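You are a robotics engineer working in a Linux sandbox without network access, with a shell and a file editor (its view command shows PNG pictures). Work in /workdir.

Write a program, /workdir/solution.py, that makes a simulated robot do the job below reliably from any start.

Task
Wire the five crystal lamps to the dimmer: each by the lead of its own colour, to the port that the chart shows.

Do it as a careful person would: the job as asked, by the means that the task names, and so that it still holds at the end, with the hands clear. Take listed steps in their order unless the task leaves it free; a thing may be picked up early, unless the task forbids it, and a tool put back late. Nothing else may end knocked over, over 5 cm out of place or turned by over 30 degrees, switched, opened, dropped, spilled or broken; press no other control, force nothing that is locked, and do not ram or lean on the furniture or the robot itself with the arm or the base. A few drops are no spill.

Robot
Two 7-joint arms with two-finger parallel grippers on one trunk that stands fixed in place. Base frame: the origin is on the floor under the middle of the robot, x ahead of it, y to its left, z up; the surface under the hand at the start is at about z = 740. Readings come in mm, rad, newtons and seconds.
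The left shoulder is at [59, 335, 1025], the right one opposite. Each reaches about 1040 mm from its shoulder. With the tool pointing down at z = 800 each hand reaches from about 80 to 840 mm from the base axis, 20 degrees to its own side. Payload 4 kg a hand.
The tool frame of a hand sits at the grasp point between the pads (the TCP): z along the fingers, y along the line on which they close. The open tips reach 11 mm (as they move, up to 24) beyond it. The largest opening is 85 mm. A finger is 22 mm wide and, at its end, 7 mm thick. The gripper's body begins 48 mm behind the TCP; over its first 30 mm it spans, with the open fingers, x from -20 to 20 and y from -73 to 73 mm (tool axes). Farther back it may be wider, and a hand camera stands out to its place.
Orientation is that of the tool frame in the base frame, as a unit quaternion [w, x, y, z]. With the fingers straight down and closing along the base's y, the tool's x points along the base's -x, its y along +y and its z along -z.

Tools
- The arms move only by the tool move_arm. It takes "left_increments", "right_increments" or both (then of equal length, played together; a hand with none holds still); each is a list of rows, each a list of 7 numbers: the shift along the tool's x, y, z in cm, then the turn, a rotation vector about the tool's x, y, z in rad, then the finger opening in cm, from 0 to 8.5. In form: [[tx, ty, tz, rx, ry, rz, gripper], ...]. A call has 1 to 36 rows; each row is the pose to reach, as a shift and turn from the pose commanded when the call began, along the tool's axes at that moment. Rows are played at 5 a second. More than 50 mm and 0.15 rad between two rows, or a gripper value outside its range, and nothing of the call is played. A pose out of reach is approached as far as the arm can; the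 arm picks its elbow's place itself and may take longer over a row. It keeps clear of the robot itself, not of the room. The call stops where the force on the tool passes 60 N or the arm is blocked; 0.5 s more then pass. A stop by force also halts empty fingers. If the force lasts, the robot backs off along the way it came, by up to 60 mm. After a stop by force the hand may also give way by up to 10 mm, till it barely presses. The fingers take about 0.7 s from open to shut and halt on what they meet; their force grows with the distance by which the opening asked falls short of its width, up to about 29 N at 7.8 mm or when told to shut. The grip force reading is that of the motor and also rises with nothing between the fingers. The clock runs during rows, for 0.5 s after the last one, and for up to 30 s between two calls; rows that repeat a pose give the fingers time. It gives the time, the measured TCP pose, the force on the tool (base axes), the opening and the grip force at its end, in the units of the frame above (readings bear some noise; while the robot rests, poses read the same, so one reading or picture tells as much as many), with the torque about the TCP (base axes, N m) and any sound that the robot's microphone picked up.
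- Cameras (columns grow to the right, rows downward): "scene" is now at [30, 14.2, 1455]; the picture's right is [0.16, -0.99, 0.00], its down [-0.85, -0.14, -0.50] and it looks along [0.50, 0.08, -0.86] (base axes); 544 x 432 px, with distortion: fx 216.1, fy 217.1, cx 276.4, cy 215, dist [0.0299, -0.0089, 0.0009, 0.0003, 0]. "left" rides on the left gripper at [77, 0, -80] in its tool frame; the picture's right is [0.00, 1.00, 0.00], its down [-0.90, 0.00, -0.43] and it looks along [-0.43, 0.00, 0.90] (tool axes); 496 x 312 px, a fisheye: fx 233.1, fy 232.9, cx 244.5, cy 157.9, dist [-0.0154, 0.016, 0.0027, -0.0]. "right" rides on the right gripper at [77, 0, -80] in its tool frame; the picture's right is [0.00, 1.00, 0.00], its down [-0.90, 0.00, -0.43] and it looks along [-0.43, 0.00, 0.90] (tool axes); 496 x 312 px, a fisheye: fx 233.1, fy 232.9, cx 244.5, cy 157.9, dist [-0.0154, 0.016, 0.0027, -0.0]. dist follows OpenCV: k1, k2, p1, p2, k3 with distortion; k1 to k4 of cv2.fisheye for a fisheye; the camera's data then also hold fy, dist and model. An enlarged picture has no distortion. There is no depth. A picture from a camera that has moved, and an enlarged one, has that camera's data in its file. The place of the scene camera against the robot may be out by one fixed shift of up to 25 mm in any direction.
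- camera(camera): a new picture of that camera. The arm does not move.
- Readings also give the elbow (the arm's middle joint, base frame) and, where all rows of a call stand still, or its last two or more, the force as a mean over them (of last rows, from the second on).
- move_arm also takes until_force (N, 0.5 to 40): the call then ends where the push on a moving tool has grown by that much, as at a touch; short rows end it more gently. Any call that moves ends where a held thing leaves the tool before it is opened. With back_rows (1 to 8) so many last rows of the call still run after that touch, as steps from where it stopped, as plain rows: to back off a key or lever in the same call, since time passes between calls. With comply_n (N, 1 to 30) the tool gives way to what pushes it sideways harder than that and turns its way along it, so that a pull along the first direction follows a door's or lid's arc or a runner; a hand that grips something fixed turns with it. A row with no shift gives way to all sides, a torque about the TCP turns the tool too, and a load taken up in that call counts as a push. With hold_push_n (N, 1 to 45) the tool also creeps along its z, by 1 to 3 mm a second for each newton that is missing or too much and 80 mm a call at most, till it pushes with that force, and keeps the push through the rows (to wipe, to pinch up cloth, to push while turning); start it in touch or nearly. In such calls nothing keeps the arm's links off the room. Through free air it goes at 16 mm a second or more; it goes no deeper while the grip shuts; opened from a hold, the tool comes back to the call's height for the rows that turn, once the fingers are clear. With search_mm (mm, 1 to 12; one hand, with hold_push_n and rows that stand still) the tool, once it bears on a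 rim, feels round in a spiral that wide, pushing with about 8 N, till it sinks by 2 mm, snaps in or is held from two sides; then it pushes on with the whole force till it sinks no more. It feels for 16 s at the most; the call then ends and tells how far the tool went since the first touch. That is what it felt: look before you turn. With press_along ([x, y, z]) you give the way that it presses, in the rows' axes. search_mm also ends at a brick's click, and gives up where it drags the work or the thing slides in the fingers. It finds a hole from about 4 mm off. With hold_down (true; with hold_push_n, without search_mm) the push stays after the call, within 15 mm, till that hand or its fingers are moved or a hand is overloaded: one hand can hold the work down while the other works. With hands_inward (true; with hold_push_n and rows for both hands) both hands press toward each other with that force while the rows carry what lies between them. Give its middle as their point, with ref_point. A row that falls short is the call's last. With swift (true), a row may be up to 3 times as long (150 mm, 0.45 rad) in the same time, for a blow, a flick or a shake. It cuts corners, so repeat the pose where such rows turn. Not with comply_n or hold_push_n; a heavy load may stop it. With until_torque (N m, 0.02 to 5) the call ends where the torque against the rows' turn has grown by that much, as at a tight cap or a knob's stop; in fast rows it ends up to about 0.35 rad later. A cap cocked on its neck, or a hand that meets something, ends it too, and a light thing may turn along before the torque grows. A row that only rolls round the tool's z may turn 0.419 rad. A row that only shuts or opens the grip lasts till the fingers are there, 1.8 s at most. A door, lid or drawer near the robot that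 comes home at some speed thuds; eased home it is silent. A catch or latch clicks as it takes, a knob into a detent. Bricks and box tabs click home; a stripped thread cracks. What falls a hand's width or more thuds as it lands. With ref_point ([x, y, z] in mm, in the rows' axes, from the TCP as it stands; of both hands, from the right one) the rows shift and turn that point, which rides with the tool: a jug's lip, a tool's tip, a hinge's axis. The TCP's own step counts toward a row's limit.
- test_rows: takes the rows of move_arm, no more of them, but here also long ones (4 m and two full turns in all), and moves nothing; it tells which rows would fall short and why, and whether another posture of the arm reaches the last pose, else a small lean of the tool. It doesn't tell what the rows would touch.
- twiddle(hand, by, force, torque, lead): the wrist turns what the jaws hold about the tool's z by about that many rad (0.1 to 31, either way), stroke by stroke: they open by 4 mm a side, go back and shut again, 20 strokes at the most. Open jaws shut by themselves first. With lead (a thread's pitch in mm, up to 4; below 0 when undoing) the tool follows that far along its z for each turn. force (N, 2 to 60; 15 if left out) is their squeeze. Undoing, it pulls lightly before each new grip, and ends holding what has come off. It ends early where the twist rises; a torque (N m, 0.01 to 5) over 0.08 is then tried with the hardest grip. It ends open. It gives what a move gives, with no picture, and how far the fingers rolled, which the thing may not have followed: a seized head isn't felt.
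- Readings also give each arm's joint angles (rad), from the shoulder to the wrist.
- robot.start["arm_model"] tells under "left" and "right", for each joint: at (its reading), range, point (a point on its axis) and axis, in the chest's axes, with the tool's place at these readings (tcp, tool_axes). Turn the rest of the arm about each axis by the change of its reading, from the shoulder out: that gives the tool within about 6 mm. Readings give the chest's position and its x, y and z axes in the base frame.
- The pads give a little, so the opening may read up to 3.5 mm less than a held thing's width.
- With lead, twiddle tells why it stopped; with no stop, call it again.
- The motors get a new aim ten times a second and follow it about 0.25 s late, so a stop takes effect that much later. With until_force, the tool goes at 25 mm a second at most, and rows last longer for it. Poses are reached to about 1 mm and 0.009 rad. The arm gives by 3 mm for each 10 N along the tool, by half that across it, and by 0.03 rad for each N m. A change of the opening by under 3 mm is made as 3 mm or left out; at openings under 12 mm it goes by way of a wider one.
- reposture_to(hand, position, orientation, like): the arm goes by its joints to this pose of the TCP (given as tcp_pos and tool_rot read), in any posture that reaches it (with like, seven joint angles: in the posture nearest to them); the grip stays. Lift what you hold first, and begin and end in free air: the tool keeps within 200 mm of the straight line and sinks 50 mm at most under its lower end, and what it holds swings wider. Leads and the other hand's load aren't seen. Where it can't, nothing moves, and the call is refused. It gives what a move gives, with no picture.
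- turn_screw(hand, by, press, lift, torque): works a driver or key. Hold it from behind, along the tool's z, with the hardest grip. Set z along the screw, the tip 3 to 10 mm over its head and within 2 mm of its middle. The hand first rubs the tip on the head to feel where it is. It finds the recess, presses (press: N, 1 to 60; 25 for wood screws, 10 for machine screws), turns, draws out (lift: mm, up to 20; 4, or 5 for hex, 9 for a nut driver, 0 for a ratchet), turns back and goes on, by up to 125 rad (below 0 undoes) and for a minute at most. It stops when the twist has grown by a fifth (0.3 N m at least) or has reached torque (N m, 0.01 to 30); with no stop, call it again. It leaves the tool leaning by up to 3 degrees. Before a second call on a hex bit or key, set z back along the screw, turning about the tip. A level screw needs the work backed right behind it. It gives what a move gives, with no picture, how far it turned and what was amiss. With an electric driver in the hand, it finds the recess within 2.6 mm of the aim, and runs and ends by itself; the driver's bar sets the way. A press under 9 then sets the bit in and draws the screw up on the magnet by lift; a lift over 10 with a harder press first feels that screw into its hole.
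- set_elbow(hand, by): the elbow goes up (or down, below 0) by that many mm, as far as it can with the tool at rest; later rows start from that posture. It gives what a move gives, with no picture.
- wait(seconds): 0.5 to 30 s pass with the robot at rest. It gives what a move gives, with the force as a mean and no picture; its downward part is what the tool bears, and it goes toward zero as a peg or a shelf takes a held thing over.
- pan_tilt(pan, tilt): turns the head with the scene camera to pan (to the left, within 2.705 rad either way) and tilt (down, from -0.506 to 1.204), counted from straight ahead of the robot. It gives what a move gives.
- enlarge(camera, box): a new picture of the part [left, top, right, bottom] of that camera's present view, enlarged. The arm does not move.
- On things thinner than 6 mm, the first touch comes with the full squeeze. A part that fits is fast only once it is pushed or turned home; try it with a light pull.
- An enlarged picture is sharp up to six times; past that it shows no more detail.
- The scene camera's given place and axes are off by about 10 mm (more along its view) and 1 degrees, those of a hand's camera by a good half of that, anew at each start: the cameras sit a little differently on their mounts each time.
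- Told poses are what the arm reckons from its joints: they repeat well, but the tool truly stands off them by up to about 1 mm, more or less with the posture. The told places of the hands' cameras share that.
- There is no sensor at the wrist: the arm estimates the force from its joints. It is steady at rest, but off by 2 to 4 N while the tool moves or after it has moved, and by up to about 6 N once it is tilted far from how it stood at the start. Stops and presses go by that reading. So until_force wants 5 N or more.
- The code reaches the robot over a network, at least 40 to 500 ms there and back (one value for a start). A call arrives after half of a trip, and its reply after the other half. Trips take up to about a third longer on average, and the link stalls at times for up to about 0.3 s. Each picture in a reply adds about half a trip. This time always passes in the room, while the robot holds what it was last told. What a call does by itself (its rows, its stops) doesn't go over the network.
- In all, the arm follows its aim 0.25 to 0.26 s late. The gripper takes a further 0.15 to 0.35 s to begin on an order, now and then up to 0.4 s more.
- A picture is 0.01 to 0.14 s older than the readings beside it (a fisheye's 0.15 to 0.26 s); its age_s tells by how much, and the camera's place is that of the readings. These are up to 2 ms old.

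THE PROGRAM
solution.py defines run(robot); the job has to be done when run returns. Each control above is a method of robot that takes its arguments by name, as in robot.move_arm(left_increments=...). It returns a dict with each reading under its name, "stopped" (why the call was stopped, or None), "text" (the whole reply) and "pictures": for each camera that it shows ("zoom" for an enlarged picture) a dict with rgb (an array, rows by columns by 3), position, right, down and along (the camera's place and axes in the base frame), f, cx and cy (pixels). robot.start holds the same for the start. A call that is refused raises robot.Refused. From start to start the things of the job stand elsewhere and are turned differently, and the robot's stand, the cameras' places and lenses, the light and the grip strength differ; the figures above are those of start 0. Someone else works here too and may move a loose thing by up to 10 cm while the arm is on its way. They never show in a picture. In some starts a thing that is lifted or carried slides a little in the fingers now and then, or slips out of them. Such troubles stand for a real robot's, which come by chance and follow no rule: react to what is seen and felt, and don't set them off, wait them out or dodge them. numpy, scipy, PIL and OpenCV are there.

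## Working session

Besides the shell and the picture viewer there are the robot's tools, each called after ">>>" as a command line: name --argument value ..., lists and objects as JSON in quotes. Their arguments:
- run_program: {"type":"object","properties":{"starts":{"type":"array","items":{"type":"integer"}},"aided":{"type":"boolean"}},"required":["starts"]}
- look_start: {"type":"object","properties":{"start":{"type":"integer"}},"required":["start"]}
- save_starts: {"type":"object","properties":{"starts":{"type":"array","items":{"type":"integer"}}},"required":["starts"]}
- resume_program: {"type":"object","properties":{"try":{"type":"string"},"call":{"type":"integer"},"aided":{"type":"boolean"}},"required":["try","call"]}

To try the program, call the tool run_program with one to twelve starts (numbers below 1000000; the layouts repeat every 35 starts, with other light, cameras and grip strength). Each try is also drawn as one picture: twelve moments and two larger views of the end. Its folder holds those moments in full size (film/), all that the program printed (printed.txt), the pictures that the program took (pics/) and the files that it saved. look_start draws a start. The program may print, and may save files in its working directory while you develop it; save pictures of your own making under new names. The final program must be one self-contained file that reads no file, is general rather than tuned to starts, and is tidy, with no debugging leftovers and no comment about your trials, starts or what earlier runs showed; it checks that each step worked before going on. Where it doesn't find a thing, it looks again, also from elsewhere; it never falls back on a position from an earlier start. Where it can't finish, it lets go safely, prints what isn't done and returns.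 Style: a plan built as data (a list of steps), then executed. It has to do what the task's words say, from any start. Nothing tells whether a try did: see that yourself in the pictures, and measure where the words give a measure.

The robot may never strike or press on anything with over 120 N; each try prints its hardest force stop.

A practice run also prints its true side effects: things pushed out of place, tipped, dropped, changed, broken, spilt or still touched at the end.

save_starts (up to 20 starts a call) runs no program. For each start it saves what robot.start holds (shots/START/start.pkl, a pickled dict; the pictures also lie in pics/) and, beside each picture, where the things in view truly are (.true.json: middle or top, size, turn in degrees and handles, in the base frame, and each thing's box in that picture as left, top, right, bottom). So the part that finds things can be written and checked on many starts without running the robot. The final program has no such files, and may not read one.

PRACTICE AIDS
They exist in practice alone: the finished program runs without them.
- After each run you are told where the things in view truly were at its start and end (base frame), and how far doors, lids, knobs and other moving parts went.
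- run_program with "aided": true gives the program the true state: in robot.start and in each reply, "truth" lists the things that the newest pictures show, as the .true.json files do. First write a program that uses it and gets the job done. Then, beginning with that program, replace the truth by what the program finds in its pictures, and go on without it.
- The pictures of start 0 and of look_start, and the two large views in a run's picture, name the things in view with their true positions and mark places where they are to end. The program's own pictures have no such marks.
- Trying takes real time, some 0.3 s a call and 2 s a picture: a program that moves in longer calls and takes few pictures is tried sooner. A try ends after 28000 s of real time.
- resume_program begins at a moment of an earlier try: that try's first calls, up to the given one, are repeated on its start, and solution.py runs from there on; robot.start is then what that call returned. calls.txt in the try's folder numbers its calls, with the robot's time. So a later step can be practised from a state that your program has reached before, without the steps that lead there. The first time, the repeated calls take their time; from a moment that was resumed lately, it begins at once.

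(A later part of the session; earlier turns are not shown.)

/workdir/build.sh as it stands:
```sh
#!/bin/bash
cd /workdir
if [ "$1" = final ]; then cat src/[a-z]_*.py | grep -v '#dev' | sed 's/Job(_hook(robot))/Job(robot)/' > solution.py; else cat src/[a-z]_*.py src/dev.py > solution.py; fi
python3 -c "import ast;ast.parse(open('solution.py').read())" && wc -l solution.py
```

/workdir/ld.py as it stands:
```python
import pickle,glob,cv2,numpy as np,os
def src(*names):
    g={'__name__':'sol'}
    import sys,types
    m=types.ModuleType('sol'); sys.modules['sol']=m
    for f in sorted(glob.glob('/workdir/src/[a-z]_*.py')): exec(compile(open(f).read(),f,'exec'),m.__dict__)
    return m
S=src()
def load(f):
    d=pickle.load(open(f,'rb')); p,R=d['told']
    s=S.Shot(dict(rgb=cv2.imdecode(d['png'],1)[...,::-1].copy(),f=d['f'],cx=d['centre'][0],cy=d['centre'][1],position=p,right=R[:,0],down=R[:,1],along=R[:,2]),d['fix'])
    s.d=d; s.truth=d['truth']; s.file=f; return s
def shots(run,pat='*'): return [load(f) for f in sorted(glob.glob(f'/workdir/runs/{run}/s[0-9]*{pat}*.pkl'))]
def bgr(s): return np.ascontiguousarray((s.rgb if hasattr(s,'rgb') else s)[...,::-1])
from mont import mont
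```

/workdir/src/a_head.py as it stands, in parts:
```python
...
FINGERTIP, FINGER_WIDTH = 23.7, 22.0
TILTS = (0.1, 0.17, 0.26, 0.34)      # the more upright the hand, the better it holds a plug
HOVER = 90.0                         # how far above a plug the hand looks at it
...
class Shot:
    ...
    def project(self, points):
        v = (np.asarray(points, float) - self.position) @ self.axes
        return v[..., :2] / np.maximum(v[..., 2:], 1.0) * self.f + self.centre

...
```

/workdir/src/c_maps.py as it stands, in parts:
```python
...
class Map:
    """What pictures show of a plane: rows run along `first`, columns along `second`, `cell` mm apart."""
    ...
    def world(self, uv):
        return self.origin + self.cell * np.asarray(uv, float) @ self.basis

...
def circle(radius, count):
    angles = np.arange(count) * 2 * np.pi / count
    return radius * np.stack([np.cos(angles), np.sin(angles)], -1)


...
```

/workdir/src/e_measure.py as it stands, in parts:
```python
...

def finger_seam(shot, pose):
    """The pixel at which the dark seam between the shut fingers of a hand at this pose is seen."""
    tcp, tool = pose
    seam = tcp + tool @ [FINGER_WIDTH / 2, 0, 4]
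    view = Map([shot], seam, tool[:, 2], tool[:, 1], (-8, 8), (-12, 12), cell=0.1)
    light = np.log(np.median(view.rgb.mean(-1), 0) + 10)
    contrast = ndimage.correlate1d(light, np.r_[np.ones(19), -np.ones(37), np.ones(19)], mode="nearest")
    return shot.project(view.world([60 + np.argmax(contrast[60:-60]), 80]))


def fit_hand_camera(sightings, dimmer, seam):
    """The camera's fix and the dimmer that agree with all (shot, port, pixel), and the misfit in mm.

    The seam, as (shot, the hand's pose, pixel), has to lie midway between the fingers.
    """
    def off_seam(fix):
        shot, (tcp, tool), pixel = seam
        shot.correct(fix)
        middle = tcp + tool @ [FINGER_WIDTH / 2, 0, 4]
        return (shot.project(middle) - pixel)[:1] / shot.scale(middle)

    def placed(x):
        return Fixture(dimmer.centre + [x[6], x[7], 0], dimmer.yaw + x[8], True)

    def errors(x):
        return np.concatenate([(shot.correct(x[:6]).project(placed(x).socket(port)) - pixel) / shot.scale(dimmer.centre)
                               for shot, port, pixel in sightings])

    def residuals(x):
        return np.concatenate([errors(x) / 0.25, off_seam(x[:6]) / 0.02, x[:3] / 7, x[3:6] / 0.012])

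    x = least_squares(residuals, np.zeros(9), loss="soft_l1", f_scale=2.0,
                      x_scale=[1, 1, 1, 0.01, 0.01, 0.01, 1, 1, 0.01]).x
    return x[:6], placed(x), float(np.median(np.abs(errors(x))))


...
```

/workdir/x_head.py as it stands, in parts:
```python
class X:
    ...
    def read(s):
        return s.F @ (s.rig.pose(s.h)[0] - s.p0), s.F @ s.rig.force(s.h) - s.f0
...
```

```bash
cd /workdir; cat mont.py; cat > t5.py <<'E'
from ld import *
ims=[]
for run in ('027_start0','027_start2'):
    for hand in ('left','right'):
        ss=shots(run,'calibrate_'+hand)
        if not ss: continue
        s=ss[0]; print(run,hand,s.file,s.rgb.shape,s.d['width'])
        px=S.finger_seam(s,s.d['pose'])
        im=bgr(s).copy()
        cv2.circle(im,tuple(int(x) for x in px),4,(0,0,255),1)
        tcp,tool=s.d['pose']
        p=s.project(tcp+tool@[11,0,4]); cv2.circle(im,tuple(int(x) for x in p),4,(0,255,0),1)
        ims.append(im)
h=max(i.shape[0] for i in ims); w=max(i.shape[1] for i in ims)
ims=[cv2.copyMakeBorder(i,0,h-i.shape[0],0,w-i.shape[1],0) for i in ims]
cv2.imwrite('v/a.png',np.vstack([np.hstack(ims[:2]),np.hstack(ims[2:])]))
E
python3 t5.py; sed -n 88,200p runs/027_start2/log.txt | cut -c1-200
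```

```text
import sys,cv2,numpy as np
def mont(files,out,cols,scale=1,crop=None):
    ims=[]
    for f in files:
        im=cv2.imread(f) if isinstance(f,str) else f
        if crop: im=im[crop[1]:crop[3],crop[0]:crop[2]]
        im=cv2.resize(im,None,fx=scale,fy=scale,interpolation=cv2.INTER_CUBIC)
        if isinstance(f,str): cv2.putText(im,f[-34:],(2,12),0,0.4,(0,255,255),1)
        ims.append(im)
    h=max(i.shape[0] for i in ims); w=max(i.shape[1] for i in ims)
    rows=(len(ims)+cols-1)//cols
    M=np.zeros((rows*h,cols*w,3),np.uint8)
    for k,i in enumerate(ims): M[k//cols*h:k//cols*h+i.shape[0],k%cols*w:k%cols*w+i.shape[1]]=i
    cv2.imwrite(out,M)
if __name__=='__main__':
    mont(sys.argv[4:],sys.argv[1],int(sys.argv[2]),float(sys.argv[3]))
027_start0 left /workdir/runs/027_start0/s005_calibrate_left.pkl (496, 496, 3) 0.0
027_start0 right /workdir/runs/027_start0/s014_calibrate_right.pkl (496, 496, 3) 0.0
027_start2 left /workdir/runs/027_start2/s005_calibrate_left.pkl (496, 496, 3) 0.0
027_start2 right /workdir/runs/027_start2/s014_calibrate_right.pkl (496, 496, 3) 0.0
c162 s63 t282   shut <l t0.1 y0.0 b-1 a0 r-0.7> 13.6 [-0.30 3.3 2.0] [0.019 -0.54 1.5]
c163 s64 t282   hold 13.6 0.59 [T [0.38 -0.35 2.2] -0.46 82]
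c164 s64 t284 TROUBLE the purple plug does not sit cleanly in the fingers
c164 s64 t284 STATE purple
c166 s64 t288   parked left [78.8 452.0 1426.9] [0.20 -0.10 0.20] [-2.1 2.0 0.60]
c169 s67 t288 loose purple [[1.5 (601.1,34.7,746.8|0.0)]]
c171 s68 t294 examine purple <l t0.1 y0.0 b-1 a0 r-0.7> head (601.1,34.7,746.8|0.0) fine (598.4,28.5,746.8|0.8) 0.92 [T [-0.38 4.5 2.2] 2.2 82]
c171 s68 t294   options [[0.000 -1.0] [0.000 2] [0.000 12] [0.000 22] [0.000 38] [26.8 48] [169.0 60] [261.8 72]]
c174 s68 t300   shut <l t0.1 y0.0 b-1 a0 r-0.7> 13.6 [-1.5 2.5 2.5] [-0.54 -1.1 1.4]
c175 s69 t300   hold 13.6 0.57 [T [-0.46 -0.31 2.2] 0.19 82]
c176 s69 t302 TROUBLE the purple plug does not sit cleanly in the fingers
c176 s69 t302 STATE purple
c178 s69 t308   parked left [79.2 454.8 1425.9] [0.10 -0.10 0.50] [-1.7 0.90 -2.1]
c181 s72 t308 loose purple [[1.5 (601.1,30.7,746.8|0.0)]]
c183 s73 t314 examine purple <l t0.1 y0.0 b-1 a0 r-0.7> head (601.1,30.7,746.8|0.0) fine (598.5,23.3,746.8|-1.3) 0.92 [T [-0.66 5.7 2.2] 2.3 82]
c183 s73 t314   options [[0.000 -1.0] [0.000 2] [0.000 12] [0.000 22] [0.000 38] [9.5 48] [132.0 60] [196.8 72]]
c186 s73 t321   shut <l t0.1 y0.0 b2 a0 r4.5> 13.6 [-0.80 1.4 0.70] [0.031 -1.0 -0.28]
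c187 s74 t321   hold 13.6 0.54 [T [-0.51 -0.32 2.2] -0.74 83]
c188 s74 t323 TROUBLE the purple plug does not sit cleanly in the fingers
c188 s74 t323 STATE purple
c190 s74 t328   parked left [78.8 456.1 1425.9] [0.20 -0.50 0.000] [-1.2 0.70 -1.4]
c193 s77 t328 loose purple [[1.5 (603.1,26.7,746.8|0.0)]]
c195 s78 t334 examine purple <l t0.1 y0.0 b-1 a0 r-0.7> head (603.1,26.7,746.8|0.0) fine (598.7,18.6,746.8|-2.9) 0.92 [T [-1.00 5.3 2.2] 1.9 82]
c195 s78 t334   options [[0.000 -1.0] [0.000 2] [0.000 12] [0.000 22] [0.000 38] [1.2 48] [97.0 60] [176.2 72]]
c198 s78 t339   shut <l t0.1 y0.0 b-1 a0 r-0.7> 13.6 [-0.70 1.9 1.1] [0.010 -0.28 1.5]
c199 s79 t339   hold 13.6 0.51 [T [-0.69 -0.40 2.2] -0.09 83]
c200 s79 t342 TROUBLE the purple plug does not sit cleanly in the fingers
c200 s79 t342 STATE orange
c202 s79 t347   parked left [79.1 457.0 1426.0] [0.40 0.20 0.20] [-0.90 3.3 -1.0]
c205 s82 t347 loose orange [[1.5 (597.1,78.7,746.8|22.5)] [1.5 (563.1,194.7,746.8|22.5)]]
c207 s83 t354 examine orange <l t0.1 y0.0 b-1 a0 r-0.7> head (597.1,78.7,746.8|22.5) fine (595.8,72.4,746.8|23.4) 0.94 [T [0.14 4.9 0.20] 0.60 90]
c207 s83 t354   options [[0.000 -1.0] [0.000 2] [0.000 12] [0.000 22] [89.2 38] [280.8 48]]
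c210 s83 t359   shut <l t0.1 y0.0 b-1 a0 r-0.7> 13.3 [-1.3 2.9 1.7] [-0.17 -1.5 1.5]
c211 s84 t359   hold 13.3 0.53 [T [-0.41 0.12 0.20] -0.40 90]
c212 s84 t361 TROUBLE the orange plug does not sit cleanly in the fingers
c212 s84 t361 STATE orange
c214 s84 t366   parked left [78.9 452.8 1427.2] [0.10 -0.20 0.40] [0.40 0.90 -1.3]
c217 s87 t366 loose orange [[1.5 (563.1,194.7,746.8|22.5)] [1.5 (599.1,72.7,746.8|22.5)]]
c219 s88 t373 examine orange <l t0.1 y0.0 b-1 a0 r-0.7> head (563.1,194.7,746.8|22.5) fine (561.4,189.7,746.8|19.8) 0.94 [T [-0.76 4.9 0.20] 1.2 90]
c219 s88 t373   options [[0.000 -1.0] [0.000 2] [0.000 12] [0.000 22] [0.000 38] [0.000 48] [0.000 60] [0.000 72]]
c222 s88 t378   shut <l t0.1 y0.0 b-1 a0 r-0.7> 13.3 [-2.5 2.2 2.3] [-0.45 -0.41 1.3]
c223 s89 t378   hold 13.3 0.56 [T [-0.57 -0.11 0.20] 0.21 90]
c224 s89 t380 TROUBLE the orange plug does not sit cleanly in the fingers
c224 s89 t380 STATE orange
c226 s89 t385   parked left [79.0 453.0 1426.9] [0.000 -1.0 0.50] [-1.4 1.0 -2.0]
c229 s92 t385 loose orange [[1.5 (565.1,192.7,746.8|22.5)] [1.5 (599.1,72.7,746.8|22.5)]]
c231 s93 t392 examine orange <l t0.1 y0.0 b-1 a0 r-0.7> head (599.1,72.7,746.8|22.5) fine (598.1,66.2,746.8|19.6) 0.94 [T [-0.71 4.2 0.20] 0.41 90]
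c231 s93 t392   options [[0.000 -1.0] [0.000 2] [0.000 12] [0.000 22] [68.8 38] [258.0 48]]
c234 s93 t397   shut <l t0.1 y0.0 b-1 a0 r-0.7> 13.3 [-0.70 1.1 1.3] [-0.57 -0.97 1.3]
c235 s94 t397   hold 13.3 0.52 [T [-0.50 -0.17 0.20] 0.41 90]
c236 s94 t400 TROUBLE the orange plug does not sit cleanly in the fingers
c236 s94 t400 STATE orange
c238 s94 t405   parked left [77.9 456.9 1425.9] [0.30 -0.90 -0.60] [-0.80 2.4 0.30]
c241 s97 t405 loose orange [[1.5 (601.1,66.7,746.8|15.0)] [1.5 (565.1,190.7,746.8|15.0)]]
c243 s98 t412 examine orange <l t0.1 y0.0 b-1 a0 r-0.7> head (565.1,190.7,746.8|15.0) fine (561.9,185.2,746.8|18.5) 0.94 [T [0.63 4.8 0.20] 0.50 90]
c243 s98 t412   options [[0.000 -1.0] [0.000 2] [0.000 12] [0.000 22] [0.000 38] [0.000 48] [0.000 60] [0.000 72]]
c246 s98 t418   shut <l t0.1 y0.0 b-1 a0 r-0.7> 13.3 [-0.70 1.4 2.0] [-0.39 -0.06 1.3]
c247 s99 t418   hold 13.3 0.53 [T [-0.012 -0.16 0.20] -0.50 90]
c248 s99 t420 TROUBLE the orange plug does not sit cleanly in the fingers
c248 s99 t420 STATE white
c250 s99 t426   parked left [80.3 455.0 1425.9] [0.70 -0.40 -0.70] [-1.6 0.90 -1.3]
c253 s102 t426 loose white [[1.5 (511.1,-195.3,746.8|30.0)] [1.1 (441.1,-109.3,746.8|22.5)]]
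c255 s103 t434 examine white <l t0.1 y0.0 b-1 a0 r-0.7> head (441.1,-109.3,746.8|22.5) fine (449.3,-109.3,746.8|-153.3) 0.60 [T [-6.6 -4.8 0.20] -176.7 90]
c255 s103 t434   options [[271.2 -1.0] [390.0 2] [409.0 12] [395.0 22]]
c255 s103 t434 TROUBLE there is no room for the fingers
c255 s103 t434 STATE white
c256 s103 t439   parked left [79.0 457.1 1426.2] [0.50 -1.1 -0.80] [0.10 1.6 -0.60]
c259 s106 t439 loose white [[1.5 (511.1,-195.3,746.8|30.0)] [1.1 (439.1,-109.3,746.8|22.5)]]
c261 s107 t446 examine white <l t0.1 y0.0 b-1 a0 r-0.7> head (439.1,-109.3,746.8|22.5) fine (437.8,-115.4,746.8|28.8) 0.56 [T [19.8 4.4 0.20] 1.2 90]
c261 s107 t446   options [[197.0 -1.0] [13.0 2] [0.000 12] [0.000 22] [0.000 38] [0.000 48] [0.000 60] [0.000 72]]
c264 s107 t452   shut <l t0.1 y0.0 b2 a0 r4.5> 12.8 [-0.40 1.5 1.5] [-0.72 -0.94 1.3]
c265 s108 t452   hold 12.8 0.000 [T [18.6 -0.89 0.20] 1.2 90]
c267 s108 t456   spot (571.1,-47.3,746.8|0.0)
c270 s108 t469 STATE white
c272 s108 t475   parked left [77.1 480.1 1418.0] [0.70 -0.80 -0.40] [-1.2 2.3 -2.3]
c275 s111 t475 loose white [[1.3 (459.1,-105.3,746.8|22.5)] [1.3 (511.1,-193.3,746.8|30.0)]]
c277 s112 t482 examine white <l t0.1 y0.0 b-1 a0 r-0.7> head (459.1,-105.3,746.8|22.5) fine (458.3,-114.2,746.8|20.8) 0.80 [T [0.59 5.3 0.20] 0.24 90]
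c277 s112 t482   options [[201.5 -1.0] [215.0 2] [78.0 12] [0.000 22] [0.000 38] [0.000 48] [0.000 60] [0.000 72]]
c280 s112 t488   shut <l t0.1 y0.0 b22 a0 r4.5> 13.3 [0.20 2.5 -0.60] [-1.0 -0.48 -0.48]
c282 s112 t492   spot (523.1,-47.3,746.8|0.0)
c285 s112 t503 STATE white
c287 s112 t510   parked left [75.2 486.0 1416.0] [0.20 -1.2 -0.10] [-2.4 1.9 -1.5]
c290 s115 t510 loose white [[1.5 (525.1,-45.3,746.8|0.0)] [1.3 (513.1,-193.3,746.8|30.0)]]
c292 s116 t516 examine white <l t0.1 y0.0 b-1 a0 r-0.7> head (525.1,-45.3,746.8|0.0) fine (523.4,-53.0,746.8|4.1) 0.93 [T [-0.09 5.0 0.20] 0.95 89]
c292 s116 t516   options [[0.000 -1.0] [0.000 2] [0.000 12] [0.000 22] [0.000 38] [0.000 48] [0.000 60] [78.5 72]]
c295 s116 t523   shut <l t0.1 y0.0 b-1 a0 r-0.7> 13.3 [-0.70 1.8 2.5] [0.44 -0.57 1.5]
c296 s117 t523   hold 13.3 0.000 [T [0.48 -0.46 0.20] -0.05 89]
c300 s118 t535   hole the white lead in port 4 -28.0 [1.2 -6.8 0.000] [14.2 12.1] [T [[lamp dimmer [723.0 97.0 774.0] 14.0]]]
c302 s119 t541   hold 13.3 0.000 [T [-0.18 0.36 0.40] -0.13 89]
c302 s119 t541   lined [] [-1.0 2.0 -0.90]
c303 s119 t542    to [-13.0 0.000 0.30] [-14.0 -0.68 -0.50] [0.29 1.4 -1.6] 
c304 s119 t544    to [-8.0 0.000 0.30] [-9.4 -0.94 -0.10] [-1.6 1.5 -1.0] 
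c305 s119 t545    to [-6.5 0.000 0.30] [-9.4 -1.2 -0.10] [-5.1 2.3 -0.40] 
c306 s119 t549    to [-2.4 0.000 1.0] [-8.6 -2.3 -2.8] [-8.5 1.6 -3.2] 
c307 s119 t550    to [-12.0 0.000 0.30] [-11.5 -0.50 0.20] [-0.08 3.0 -1.9] 
c308 s119 t551    to [-13.0 0.000 3.0] [-13.2 -0.44 3.3] [-0.97 2.2 -1.2] 
c309 s119 t552    to [-8.0 0.000 3.0] [-9.0 -0.93 2.6] [-2.4 0.62 -2.0] 
c310 s119 t554    to [-6.5 0.000 3.0] [-9.0 -0.83 2.8] [-5.2 1.1 -2.0] 
c311 s119 t558    to [-2.0 0.000 3.7] [-8.2 -2.1 0.10] [-9.7 1.6 -4.2] 
c312 s119 t559    to [-12.0 0.000 3.0] [-12.2 -0.55 3.0] [0.001 1.4 -1.1] 
c313 s119 t560    to [-13.0 0.000 -2.4] [-13.2 -0.34 -2.6] [-0.43 2.8 0.30] 
c314 s119 t561    to [-8.0 0.000 -2.4] [-8.6 -0.60 -2.0] [-1.5 2.5 0.20] 
c315 s119 t562    to [-6.5 0.000 -2.4] [-8.5 -1.0 -2.1] [-4.4 3.5 0.30] 
c316 s119 t567    to [-1.5 0.000 -1.7] [-7.7 -2.0 -5.0] [-9.7 1.4 -2.0] 
c317 s119 t568    to [-12.0 0.000 -2.4] [-11.7 -0.75 -1.9] [0.036 1.1 -1.0] 
c317 s119 t568   RESULT the white lead in port 4 left False mouth None depth -11.7 aim -12.0
c318 s119 t569    to [-35.7 0.000 0.000] [-35.5 -0.14 0.20] [-0.12 2.8 -0.60] 
c318 s119 t569   spot (527.1,-53.3,746.8|0.0)
c321 s119 t581 TROUBLE the white lead in port 4 did not go home
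c321 s119 t581 STATE white
c323 s119 t587   parked left [76.0 482.9 1416.0] [1.7 -1.2 0.60] [0.50 1.1 -2.5]
c326 s122 t587 loose white [[1.5 (531.1,-51.3,746.8|-7.5)] [1.2 (511.1,-219.3,746.8|-60.0)]]
c328 s123 t594 examine white <l t0.1 y0.0 b-1 a0 r-0.7> head (531.1,-51.3,746.8|-7.5) fine (527.4,-58.1,746.8|-9.2) 0.92 [T [-0.20 5.1 0.20] 1.2 89]
```

View /workdir/v/a.png

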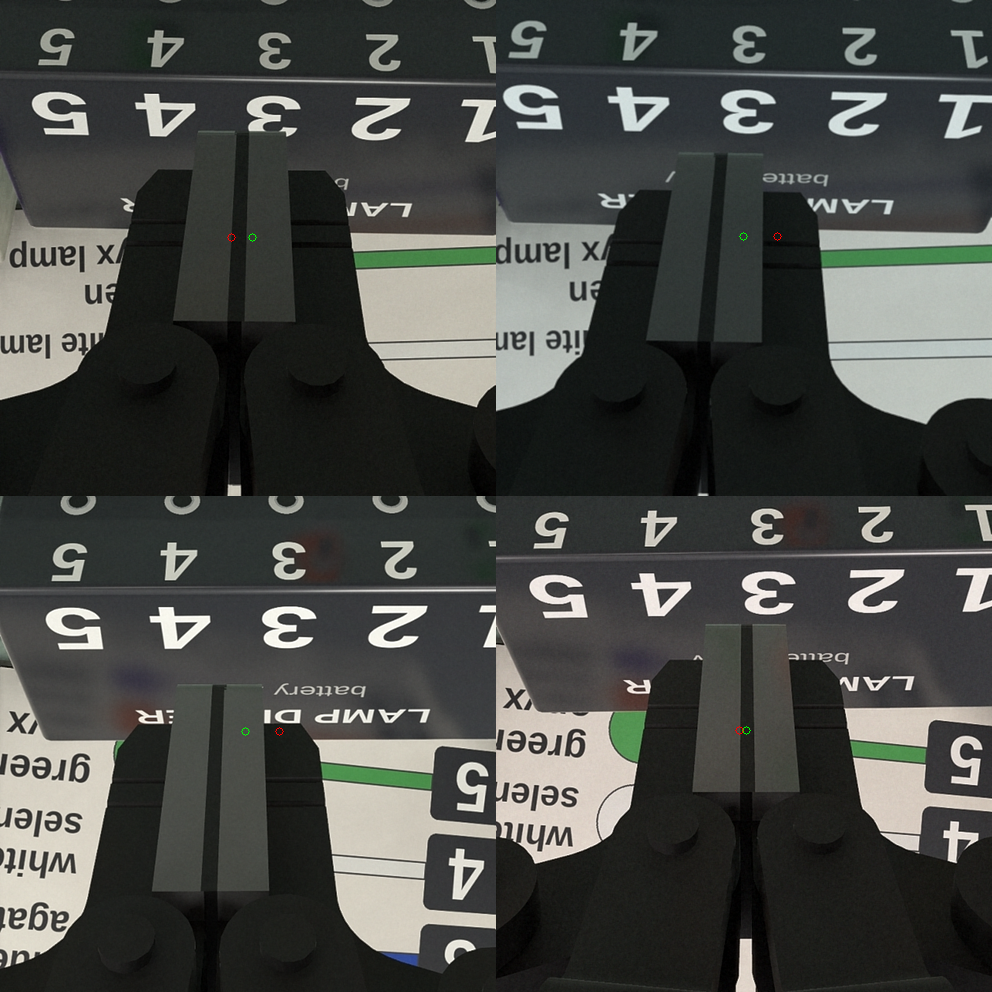

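```bash
cd /workdir; python3 - <<'E'
import re
p='src/e_measure.py'; s=open(p).read()
a=s.index('def finger_seam'); b=s.index('def fit_hand_camera')
s=s[:a]+'''def finger_seam(shot, pose):
    """The pixel at which the dark seam between the pale pads of a shut hand at this pose is seen."""
    tcp, tool = pose
    view = Map([shot], tcp + tool @ SEAM, tool[:, 2], tool[:, 1], (-7, 7), (-14, 14), cell=0.1)
    light = np.log(np.median(view.rgb.mean(-1), 0) + 10)
    pad = ndimage.uniform_filter1d(light, 25)
    contrast = np.minimum(np.roll(pad, 27), np.roll(pad, -27)) - ndimage.uniform_filter1d(light, 9)
    near = 40 + np.argmax(contrast[40:-40]) + np.arange(-14, 15)
    darkness = np.maximum(min(light[near[0]], light[near[-1]]) - light[near], 1e-6)
    return shot.project(view.world([np.average(near, weights=darkness), 70]))


'''+s[b:]
s=s.replace("middle = tcp + tool @ [FINGER_WIDTH / 2, 0, 4]","middle = tcp + tool @ SEAM")
open(p,'w').write(s)
p='src/a_head.py'; s=open(p).read()
s=s.replace("TILTS = (","SEAM = (FINGER_WIDTH / 2, 0.0, 0.0)   # where the shut pads meet, on the camera's side (tool axes)\nTILTS = (")
open(p,'w').write(s)
E
sed -i 's/tool@\[11,0,4\]/tool@S.SEAM/' t5.py; python3 t5.py
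```

```text
027_start0 left /workdir/runs/027_start0/s005_calibrate_left.pkl (496, 496, 3) 0.0
027_start0 right /workdir/runs/027_start0/s014_calibrate_right.pkl (496, 496, 3) 0.0
027_start2 left /workdir/runs/027_start2/s005_calibrate_left.pkl (496, 496, 3) 0.0
027_start2 right /workdir/runs/027_start2/s014_calibrate_right.pkl (496, 496, 3) 0.0
```

View /workdir/v/a.png

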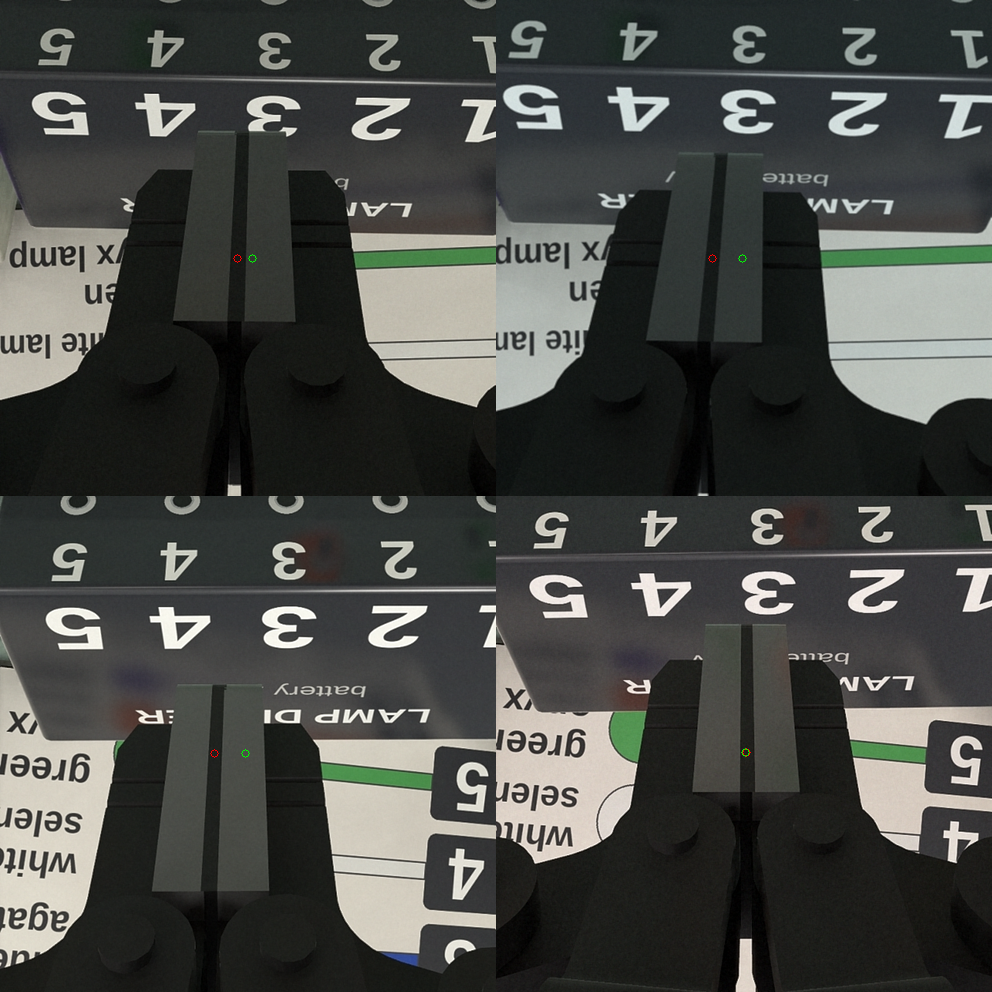

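```bash
cd /workdir; sed -i 's/^SEAM = (FINGER_WIDTH \/ 2, 0.0, 0.0) /SEAM = (FINGER_WIDTH \/ 2, 0.0, 3.0) /' src/a_head.py; grep -n "^SEAM" src/a_head.py; ./build.sh; nproc
```

```text
20:SEAM = (FINGER_WIDTH / 2, 0.0, 3.0)   # where the shut pads meet, on the camera's side (tool axes)
1289 solution.py
2
```

>>> run_program --starts '[0,1,2,3,4,5,6,7]' --aided true

```text
start 0: the program ran to its end; ended at 624 s after 394 calls; force stops 0; side effects: none; picture: runs/028_start0/film.png
truly, at the start (base frame, mm): orange lead middle [346.0, 239.0, 743.0]; orange plug middle [484.0, 248.0, 747.0], turned -111.0 degrees; orange plug middle [459.0, 140.0, 747.0], turned -109.0 degrees; white lead middle [374.0, -249.0, 743.0]; white plug middle [519.0, -234.0, 747.0], turned -108.0 degrees; white plug middle [483.0, -345.0, 747.0], turned -108.0 degrees; purple lead middle [319.0, -78.0, 742.0]; purple plug middle [429.0, 16.0, 747.0], turned -74.0 degrees; purple plug middle [462.0, -87.0, 747.0], turned -74.0 degrees; blue lead middle [398.0, 357.0, 744.0]; blue plug middle [539.0, 410.0, 747.0], turned -91.0 degrees; blue plug middle [522.0, 296.0, 747.0], turned -90.0 degrees; green lead middle [408.0, -81.0, 743.0]; green plug middle [530.0, -2.0, 747.0], turned -81.0 degrees; green plug middle [548.0, -117.0, 747.0], turned -81.0 degrees; selenite lamp middle [659.0, 248.0, 840.0], turned -85.0 degrees
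truly, at the end (base frame, mm): orange lead middle [497.0, 248.0, 751.0]; orange plug middle [615.0, 389.0, 769.0], turned -104.0 degrees; orange plug middle [595.0, 77.0, 769.0], turned -100.0 degrees; white lead middle [518.0, 61.0, 763.0]; white plug middle [585.0, 6.0, 770.0], turned -100.0 degrees; white plug middle [579.0, 242.0, 770.0], turned -82.0 degrees; purple lead middle [491.0, 10.0, 753.0]; purple plug middle [600.0, 112.0, 769.0], turned -98.0 degrees; purple plug middle [623.0, -129.0, 770.0], turned -101.0 degrees; blue lead middle [479.0, -91.0, 774.0]; blue plug middle [580.0, -246.0, 771.0], turned -97.0 degrees; blue plug middle [590.0, 41.0, 770.0], turned -97.0 degrees; green lead middle [536.0, -166.0, 765.0]; green plug middle [580.0, -31.0, 769.0], turned -98.0 degrees; green plug middle [627.0, -365.0, 770.0], turned -99.0 degrees; thumb nut middle [382.0, -585.0, 756.0], turned -90.0 degrees
[] 623.8 394

start 1: the program ran to its end; ended at 703 s after 399 calls; force stops 0; side effects: none; picture: runs/028_start1/film.png
truly, at the start (base frame, mm): orange lead middle [454.0, 234.0, 743.0]; orange plug middle [596.0, 264.0, 747.0], turned -102.0 degrees; orange plug middle [573.0, 151.0, 747.0], turned -102.0 degrees; white lead middle [515.0, -126.0, 743.0]; white plug middle [659.0, -142.0, 747.0], turned -120.0 degrees; white plug middle [602.0, -242.0, 747.0], turned -120.0 degrees; purple lead middle [457.0, -86.0, 743.0]; purple plug middle [542.0, 34.0, 747.0], turned -62.0 degrees; purple plug middle [602.0, -72.0, 747.0], turned -61.0 degrees; blue lead middle [535.0, 441.0, 743.0]; blue plug middle [680.0, 444.0, 747.0], turned -112.0 degrees; blue plug middle [636.0, 336.0, 747.0], turned -112.0 degrees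; green lead middle [485.0, 36.0, 743.0]; green plug middle [626.0, 92.0, 747.0], turned -89.0 degrees; green plug middle [609.0, -27.0, 747.0], turned -89.0 degrees; selenite lamp middle [755.0, 190.0, 840.0], turned -94.0 degrees
truly, at the end (base frame, mm): orange lead middle [648.0, 233.0, 753.0]; orange plug middle [814.0, 356.0, 770.0], turned -84.0 degrees; orange plug middle [703.0, 71.0, 770.0], turned -100.0 degrees; white lead middle [545.0, -91.0, 749.0]; white plug middle [691.0, -1.0, 770.0], turned -98.0 degrees; white plug middle [597.0, -241.0, 747.0], turned -128.0 degrees; purple lead middle [629.0, -24.0, 757.0]; purple plug middle [735.0, -140.0, 770.0], turned -97.0 degrees; purple plug middle [709.0, 105.0, 770.0], turned -99.0 degrees; blue lead middle [592.0, -103.0, 768.0]; blue plug middle [697.0, -259.0, 770.0], turned -88.0 degrees; blue plug middle [697.0, 34.0, 770.0], turned -98.0 degrees; green lead middle [589.0, -183.0, 765.0]; green plug middle [688.0, -357.0, 770.0], turned -110.0 degrees; green plug middle [685.0, -36.0, 769.0], turned -99.0 degrees; thumb nut middle [482.0, -585.0, 756.0], turned -90.0 degrees
['the white lead in its lamp'] 701.8 399

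start 2: the program ran to its end; ended at 895 s after 467 calls; force stops 0; side effects: none; picture: runs/028_start2/film.png
truly, at the start (base frame, mm): orange lead middle [448.0, 101.0, 745.0]; orange plug middle [560.0, 195.0, 747.0], turned -75.0 degrees; orange plug middle [593.0, 83.0, 747.0], turned -75.0 degrees; white lead middle [365.0, -216.0, 742.0]; white plug middle [452.0, -100.0, 747.0], turned -60.0 degrees; white plug middle [509.0, -200.0, 747.0], turned -60.0 degrees; purple lead middle [379.0, 17.0, 744.0]; purple plug middle [506.0, 90.0, 747.0], turned -81.0 degrees; purple plug middle [517.0, -24.0, 747.0], turned -83.0 degrees; blue lead middle [477.0, 424.0, 743.0]; blue plug middle [588.0, 518.0, 747.0], turned -73.0 degrees; blue plug middle [621.0, 407.0, 747.0], turned -73.0 degrees; green lead middle [440.0, 125.0, 743.0]; green plug middle [583.0, 152.0, 747.0], turned -103.0 degrees; green plug middle [557.0, 39.0, 747.0], turned -103.0 degrees; agate lamp middle [724.0, -210.0, 822.0], turned -90.0 degrees
truly, at the end (base frame, mm): orange lead middle [582.0, 282.0, 763.0]; orange plug middle [648.0, 115.0, 770.0], turned -77.0 degrees; orange plug middle [702.0, 435.0, 771.0], turned -94.0 degrees; white lead middle [563.0, 132.0, 756.0]; white plug middle [665.0, 45.0, 770.0], turned -77.0 degrees; white plug middle [663.0, 253.0, 770.0], turned -73.0 degrees; purple lead middle [566.0, 10.0, 751.0]; purple plug middle [675.0, -100.0, 770.0], turned -95.0 degrees; purple plug middle [639.0, 149.0, 769.0], turned -74.0 degrees; blue lead middle [543.0, -63.0, 771.0]; blue plug middle [643.0, -210.0, 770.0], turned -90.0 degrees; blue plug middle [657.0, 80.0, 770.0], turned -76.0 degrees; green lead middle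 [558.0, -144.0, 767.0]; green plug middle [636.0, -313.0, 770.0], turned -106.0 degrees; green plug middle [674.0, 10.0, 770.0], turned -75.0 degrees; thumb nut middle [432.0, -535.0, 756.0], turned -90.0 degrees
[] 892.8 467

start 3: the program ran to its end; ended at 772 s after 427 calls; force stops 0; side effects: none; picture: runs/028_start3/film.png
truly, at the start (base frame, mm): orange lead middle [347.0, 81.0, 743.0]; orange plug middle [477.0, 153.0, 747.0], turned -81.0 degrees; orange plug middle [482.0, 41.0, 747.0], turned -86.0 degrees; white lead middle [306.0, -366.0, 743.0]; white plug middle [451.0, -352.0, 747.0], turned -108.0 degrees; white plug middle [414.0, -463.0, 747.0], turned -108.0 degrees; purple lead middle [390.0, -74.0, 743.0]; purple plug middle [534.0, -87.0, 747.0], turned -118.0 degrees; purple plug middle [479.0, -189.0, 747.0], turned -118.0 degrees; blue lead middle [265.0, 173.0, 741.0]; blue plug middle [409.0, 181.0, 747.0], turned -110.0 degrees; blue plug middle [369.0, 72.0, 747.0], turned -111.0 degrees; green lead middle [307.0, -23.0, 744.0]; green plug middle [434.0, -14.0, 747.0], turned -112.0 degrees; green plug middle [430.0, -119.0, 747.0], turned -116.0 degrees; agate lamp middle [605.0, -360.0, 822.0], turned -92.0 degrees
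truly, at the end (base frame, mm): orange lead middle [488.0, 120.0, 752.0]; orange plug middle [580.0, 299.0, 770.0], turned -111.0 degrees; orange plug middle [578.0, -42.0, 770.0], turned -75.0 degrees; white lead middle [473.0, -76.0, 758.0]; white plug middle [596.0, -111.0, 770.0], turned -76.0 degrees; white plug middle [568.0, 27.0, 749.0], turned -53.0 degrees; purple lead middle [450.0, -138.0, 750.0]; purple plug middle [569.0, -7.0, 770.0], turned -75.0 degrees; purple plug middle [573.0, -260.0, 770.0], turned -88.0 degrees; blue lead middle [477.0, -218.0, 773.0]; blue plug middle [588.0, -77.0, 770.0], turned -74.0 degrees; blue plug middle [523.0, -360.0, 770.0], turned 88.0 degrees; green lead middle [503.0, -278.0, 755.0]; green plug middle [550.0, -458.0, 770.0], turned -127.0 degrees; green plug middle [605.0, -147.0, 769.0], turned -73.0 degrees; end ball middle [364.0, 500.0, 758.0], turned -90.0 degrees
[] 770.1 427

start 4: the program ran to its end; ended at 738 s after 429 calls; force stops 0; side effects: none; picture: runs/028_start4/film.png
truly, at the start (base frame, mm): orange lead middle [398.0, 188.0, 744.0]; orange plug middle [542.0, 195.0, 747.0], turned -111.0 degrees; orange plug middle [502.0, 85.0, 747.0], turned -111.0 degrees; white lead middle [395.0, -306.0, 743.0]; white plug middle [540.0, -311.0, 747.0], turned -116.0 degrees; white plug middle [489.0, -416.0, 747.0], turned -116.0 degrees; purple lead middle [374.0, -126.0, 743.0]; purple plug middle [472.0, -20.0, 747.0], turned -69.0 degrees; purple plug middle [520.0, -126.0, 747.0], turned -66.0 degrees; blue lead middle [443.0, 275.0, 743.0]; blue plug middle [510.0, 405.0, 747.0], turned -51.0 degrees; blue plug middle [583.0, 314.0, 747.0], turned -51.0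 degrees; green lead middle [367.0, -19.0, 743.0]; green plug middle [503.0, 30.0, 747.0], turned -93.0 degrees; green plug middle [496.0, -86.0, 747.0], turned -94.0 degrees; amethyst lamp middle [684.0, -201.0, 827.0], turned -93.0 degrees
truly, at the end (base frame, mm): orange lead middle [446.0, 81.0, 747.0]; orange plug middle [556.0, 147.0, 747.0], turned -91.0 degrees; orange plug middle [597.0, 17.0, 770.0], turned -100.0 degrees; white lead middle [522.0, 12.0, 764.0]; white plug middle [584.0, -53.0, 770.0], turned -103.0 degrees; white plug middle [611.0, 187.0, 770.0], turned -86.0 degrees; purple lead middle [482.0, -68.0, 751.0]; purple plug middle [602.0, 52.0, 769.0], turned -99.0 degrees; purple plug middle [603.0, -199.0, 770.0], turned -93.0 degrees; blue lead middle [483.0, -147.0, 766.0]; blue plug middle [588.0, -306.0, 770.0], turned -95.0 degrees; blue plug middle [591.0, -19.0, 770.0], turned -101.0 degrees; green lead middle [498.0, -243.0, 758.0]; green plug middle [610.0, -418.0, 770.0], turned -92.0 degrees; green plug middle [577.0, -90.0, 769.0], turned -100.0 degrees; end ball middle [414.0, 550.0, 758.0], turned -90.0 degrees
['the orange lead in its lamp'] 737.3 429

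start 5: the program ran to its end; ended at 872 s after 565 calls; force stops 0; side effects: none; picture: runs/028_start5/film.png
truly, at the start (base frame, mm): orange lead middle [424.0, 101.0, 743.0]; orange plug middle [492.0, 228.0, 747.0], turned -51.0 degrees; orange plug middle [566.0, 139.0, 747.0], turned -51.0 degrees; white lead middle [384.0, -353.0, 742.0]; white plug middle [485.0, -248.0, 747.0], turned -67.0 degrees; white plug middle [529.0, -355.0, 747.0], turned -67.0 degrees; purple lead middle [501.0, -102.0, 743.0]; purple plug middle [646.0, -97.0, 747.0], turned -111.0 degrees; purple plug middle [604.0, -205.0, 747.0], turned -111.0 degrees; blue lead middle [460.0, 463.0, 743.0]; blue plug middle [605.0, 454.0, 747.0], turned -117.0 degrees; blue plug middle [552.0, 350.0, 747.0], turned -117.0 degrees; green lead middle [430.0, 69.0, 743.0]; green plug middle [601.0, 67.0, 747.0], turned -108.0 degrees; green plug middle [498.0, -34.0, 747.0], turned -105.0 degrees; selenite lamp middle [713.0, 223.0, 840.0], turned -81.0 degrees
truly, at the end (base frame, mm): orange lead middle [632.0, 186.0, 749.0]; orange plug middle [739.0, 384.0, 770.0], turned -96.0 degrees; orange plug middle [613.0, -26.0, 747.0], turned 79.0 degrees; white lead middle [518.0, 34.0, 750.0]; white plug middle [634.0, 209.0, 770.0], turned -79.0 degrees; white plug middle [585.0, -179.0, 748.0], turned -132.0 degrees; purple lead middle [547.0, -33.0, 750.0]; purple plug middle [654.0, 104.0, 770.0], turned -83.0 degrees; purple plug middle [683.0, -139.0, 770.0], turned -85.0 degrees; blue lead middle [545.0, -105.0, 767.0]; blue plug middle [641.0, -260.0, 770.0], turned -88.0 degrees; blue plug middle [661.0, 33.0, 770.0], turned -83.0 degrees; green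 lead middle [562.0, -177.0, 751.0]; green plug middle [669.0, -39.0, 769.0], turned -83.0 degrees; green plug middle [664.0, -362.0, 770.0], turned -127.0 degrees; thumb nut middle [431.0, -585.0, 756.0], turned -90.0 degrees
['the orange lead in port 2', 'the white lead in port 4'] 871.2 565

start 6: the program ran to its end; ended at 890 s after 472 calls; force stops 1, the hardest at 60 N; side effects: none; picture: runs/028_start6/film.png
truly, at the start (base frame, mm): orange lead middle [391.0, 216.0, 744.0]; orange plug middle [529.0, 182.0, 747.0], turned -131.0 degrees; orange plug middle [459.0, 82.0, 747.0], turned -128.0 degrees; white lead middle [318.0, -305.0, 742.0]; white plug middle [426.0, -207.0, 747.0], turned -72.0 degrees; white plug middle [462.0, -317.0, 747.0], turned -72.0 degrees; purple lead middle [423.0, -176.0, 743.0]; purple plug middle [564.0, -141.0, 747.0], turned -99.0 degrees; purple plug middle [545.0, -255.0, 747.0], turned -99.0 degrees; blue lead middle [418.0, 278.0, 743.0]; blue plug middle [544.0, 350.0, 747.0], turned -84.0 degrees; blue plug middle [558.0, 234.0, 747.0], turned -84.0 degrees; green lead middle [420.0, 50.0, 743.0]; green plug middle [557.0, 98.0, 747.0], turned -94.0 degrees; green plug middle [549.0, -17.0, 747.0], turned -94.0 degrees; amethyst lamp middle [673.0, -193.0, 827.0], turned -86.0 degrees
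truly, at the end (base frame, mm): orange lead middle [456.0, 159.0, 748.0]; orange plug middle [605.0, 310.0, 770.0], turned -73.0 degrees; orange plug middle [506.0, -28.0, 747.0], turned -113.0 degrees; white lead middle [432.0, -4.0, 747.0]; white plug middle [619.0, 144.0, 770.0], turned -80.0 degrees; white plug middle [360.0, -217.0, 747.0], turned -151.0 degrees; purple lead middle [381.0, -263.0, 775.0]; purple plug middle [538.0, -291.0, 769.0], turned -64.0 degrees; purple plug middle [415.0, -146.0, 770.0], turned -30.0 degrees; blue lead middle [358.0, 4.0, 746.0]; blue plug middle [489.0, 135.0, 747.0], turned 146.0 degrees; blue plug middle [352.0, 61.0, 747.0], turned 86.0 degrees; green lead middle [452.0, -318.0, 763.0]; green plug middle [587.0, -417.0, 770.0], turned -102.0 degrees; green plug middle [537.0, -220.0, 770.0], turned -36.0 degrees; end ball middle [414.0, 550.0, 758.0], turned -90.0 degrees
['the orange lead in port 2', 'the blue lead in port 3', 'the blue lead in its lamp', 'the white lead in port 4'] 888.1 472

start 7: the program ran to its end; ended at 1007 s after 539 calls; force stops 0; side effects: none; picture: runs/028_start7/film.png
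truly, at the start (base frame, mm): orange lead middle [436.0, -7.0, 742.0]; orange plug middle [562.0, 74.0, 747.0], turned -81.0 degrees; orange plug middle [571.0, -38.0, 747.0], turned -79.0 degrees; white lead middle [464.0, -258.0, 743.0]; white plug middle [595.0, -195.0, 747.0], turned -87.0 degrees; white plug middle [599.0, -311.0, 747.0], turned -88.0 degrees; purple lead middle [482.0, -208.0, 743.0]; purple plug middle [603.0, -127.0, 747.0], turned -80.0 degrees; purple plug middle [624.0, -242.0, 747.0], turned -80.0 degrees; blue lead middle [558.0, 267.0, 743.0]; blue plug middle [633.0, 391.0, 747.0], turned -55.0 degrees; blue plug middle [700.0, 297.0, 747.0], turned -55.0 degrees; green lead middle [479.0, -7.0, 744.0]; green plug middle [619.0, 27.0, 747.0], turned -99.0 degrees; green plug middle [602.0, -85.0, 747.0], turned -100.0 degrees; agate lamp middle [791.0, -316.0, 822.0], turned -101.0 degrees
truly, at the end (base frame, mm): orange lead middle [532.0, 60.0, 747.0]; orange plug middle [627.0, 167.0, 747.0], turned -71.0 degrees; orange plug middle [691.0, 11.0, 769.0], turned -92.0 degrees; white lead middle [556.0, -161.0, 747.0]; white plug middle [690.0, -62.0, 770.0], turned -91.0 degrees; white plug middle [652.0, -159.0, 747.0], turned -52.0 degrees; purple lead middle [539.0, -187.0, 747.0]; purple plug middle [610.0, -73.0, 747.0], turned -64.0 degrees; purple plug middle [707.0, -202.0, 770.0], turned -90.0 degrees; blue lead middle [592.0, -153.0, 768.0]; blue plug middle [711.0, -302.0, 769.0], turned -101.0 degrees; blue plug middle [691.0, -25.0, 770.0], turned -92.0 degrees; green lead middle [588.0, -238.0, 758.0]; green plug middle [688.0, -426.0, 770.0], turned -110.0 degrees; green plug middle [688.0, -97.0, 769.0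], turned -93.0 degrees; end ball middle [514.0, 550.0, 758.0], turned -90.0 degrees
['the purple lead in port 1', 'the orange lead in its lamp', 'the white lead in its lamp'] 1004.8 539
```

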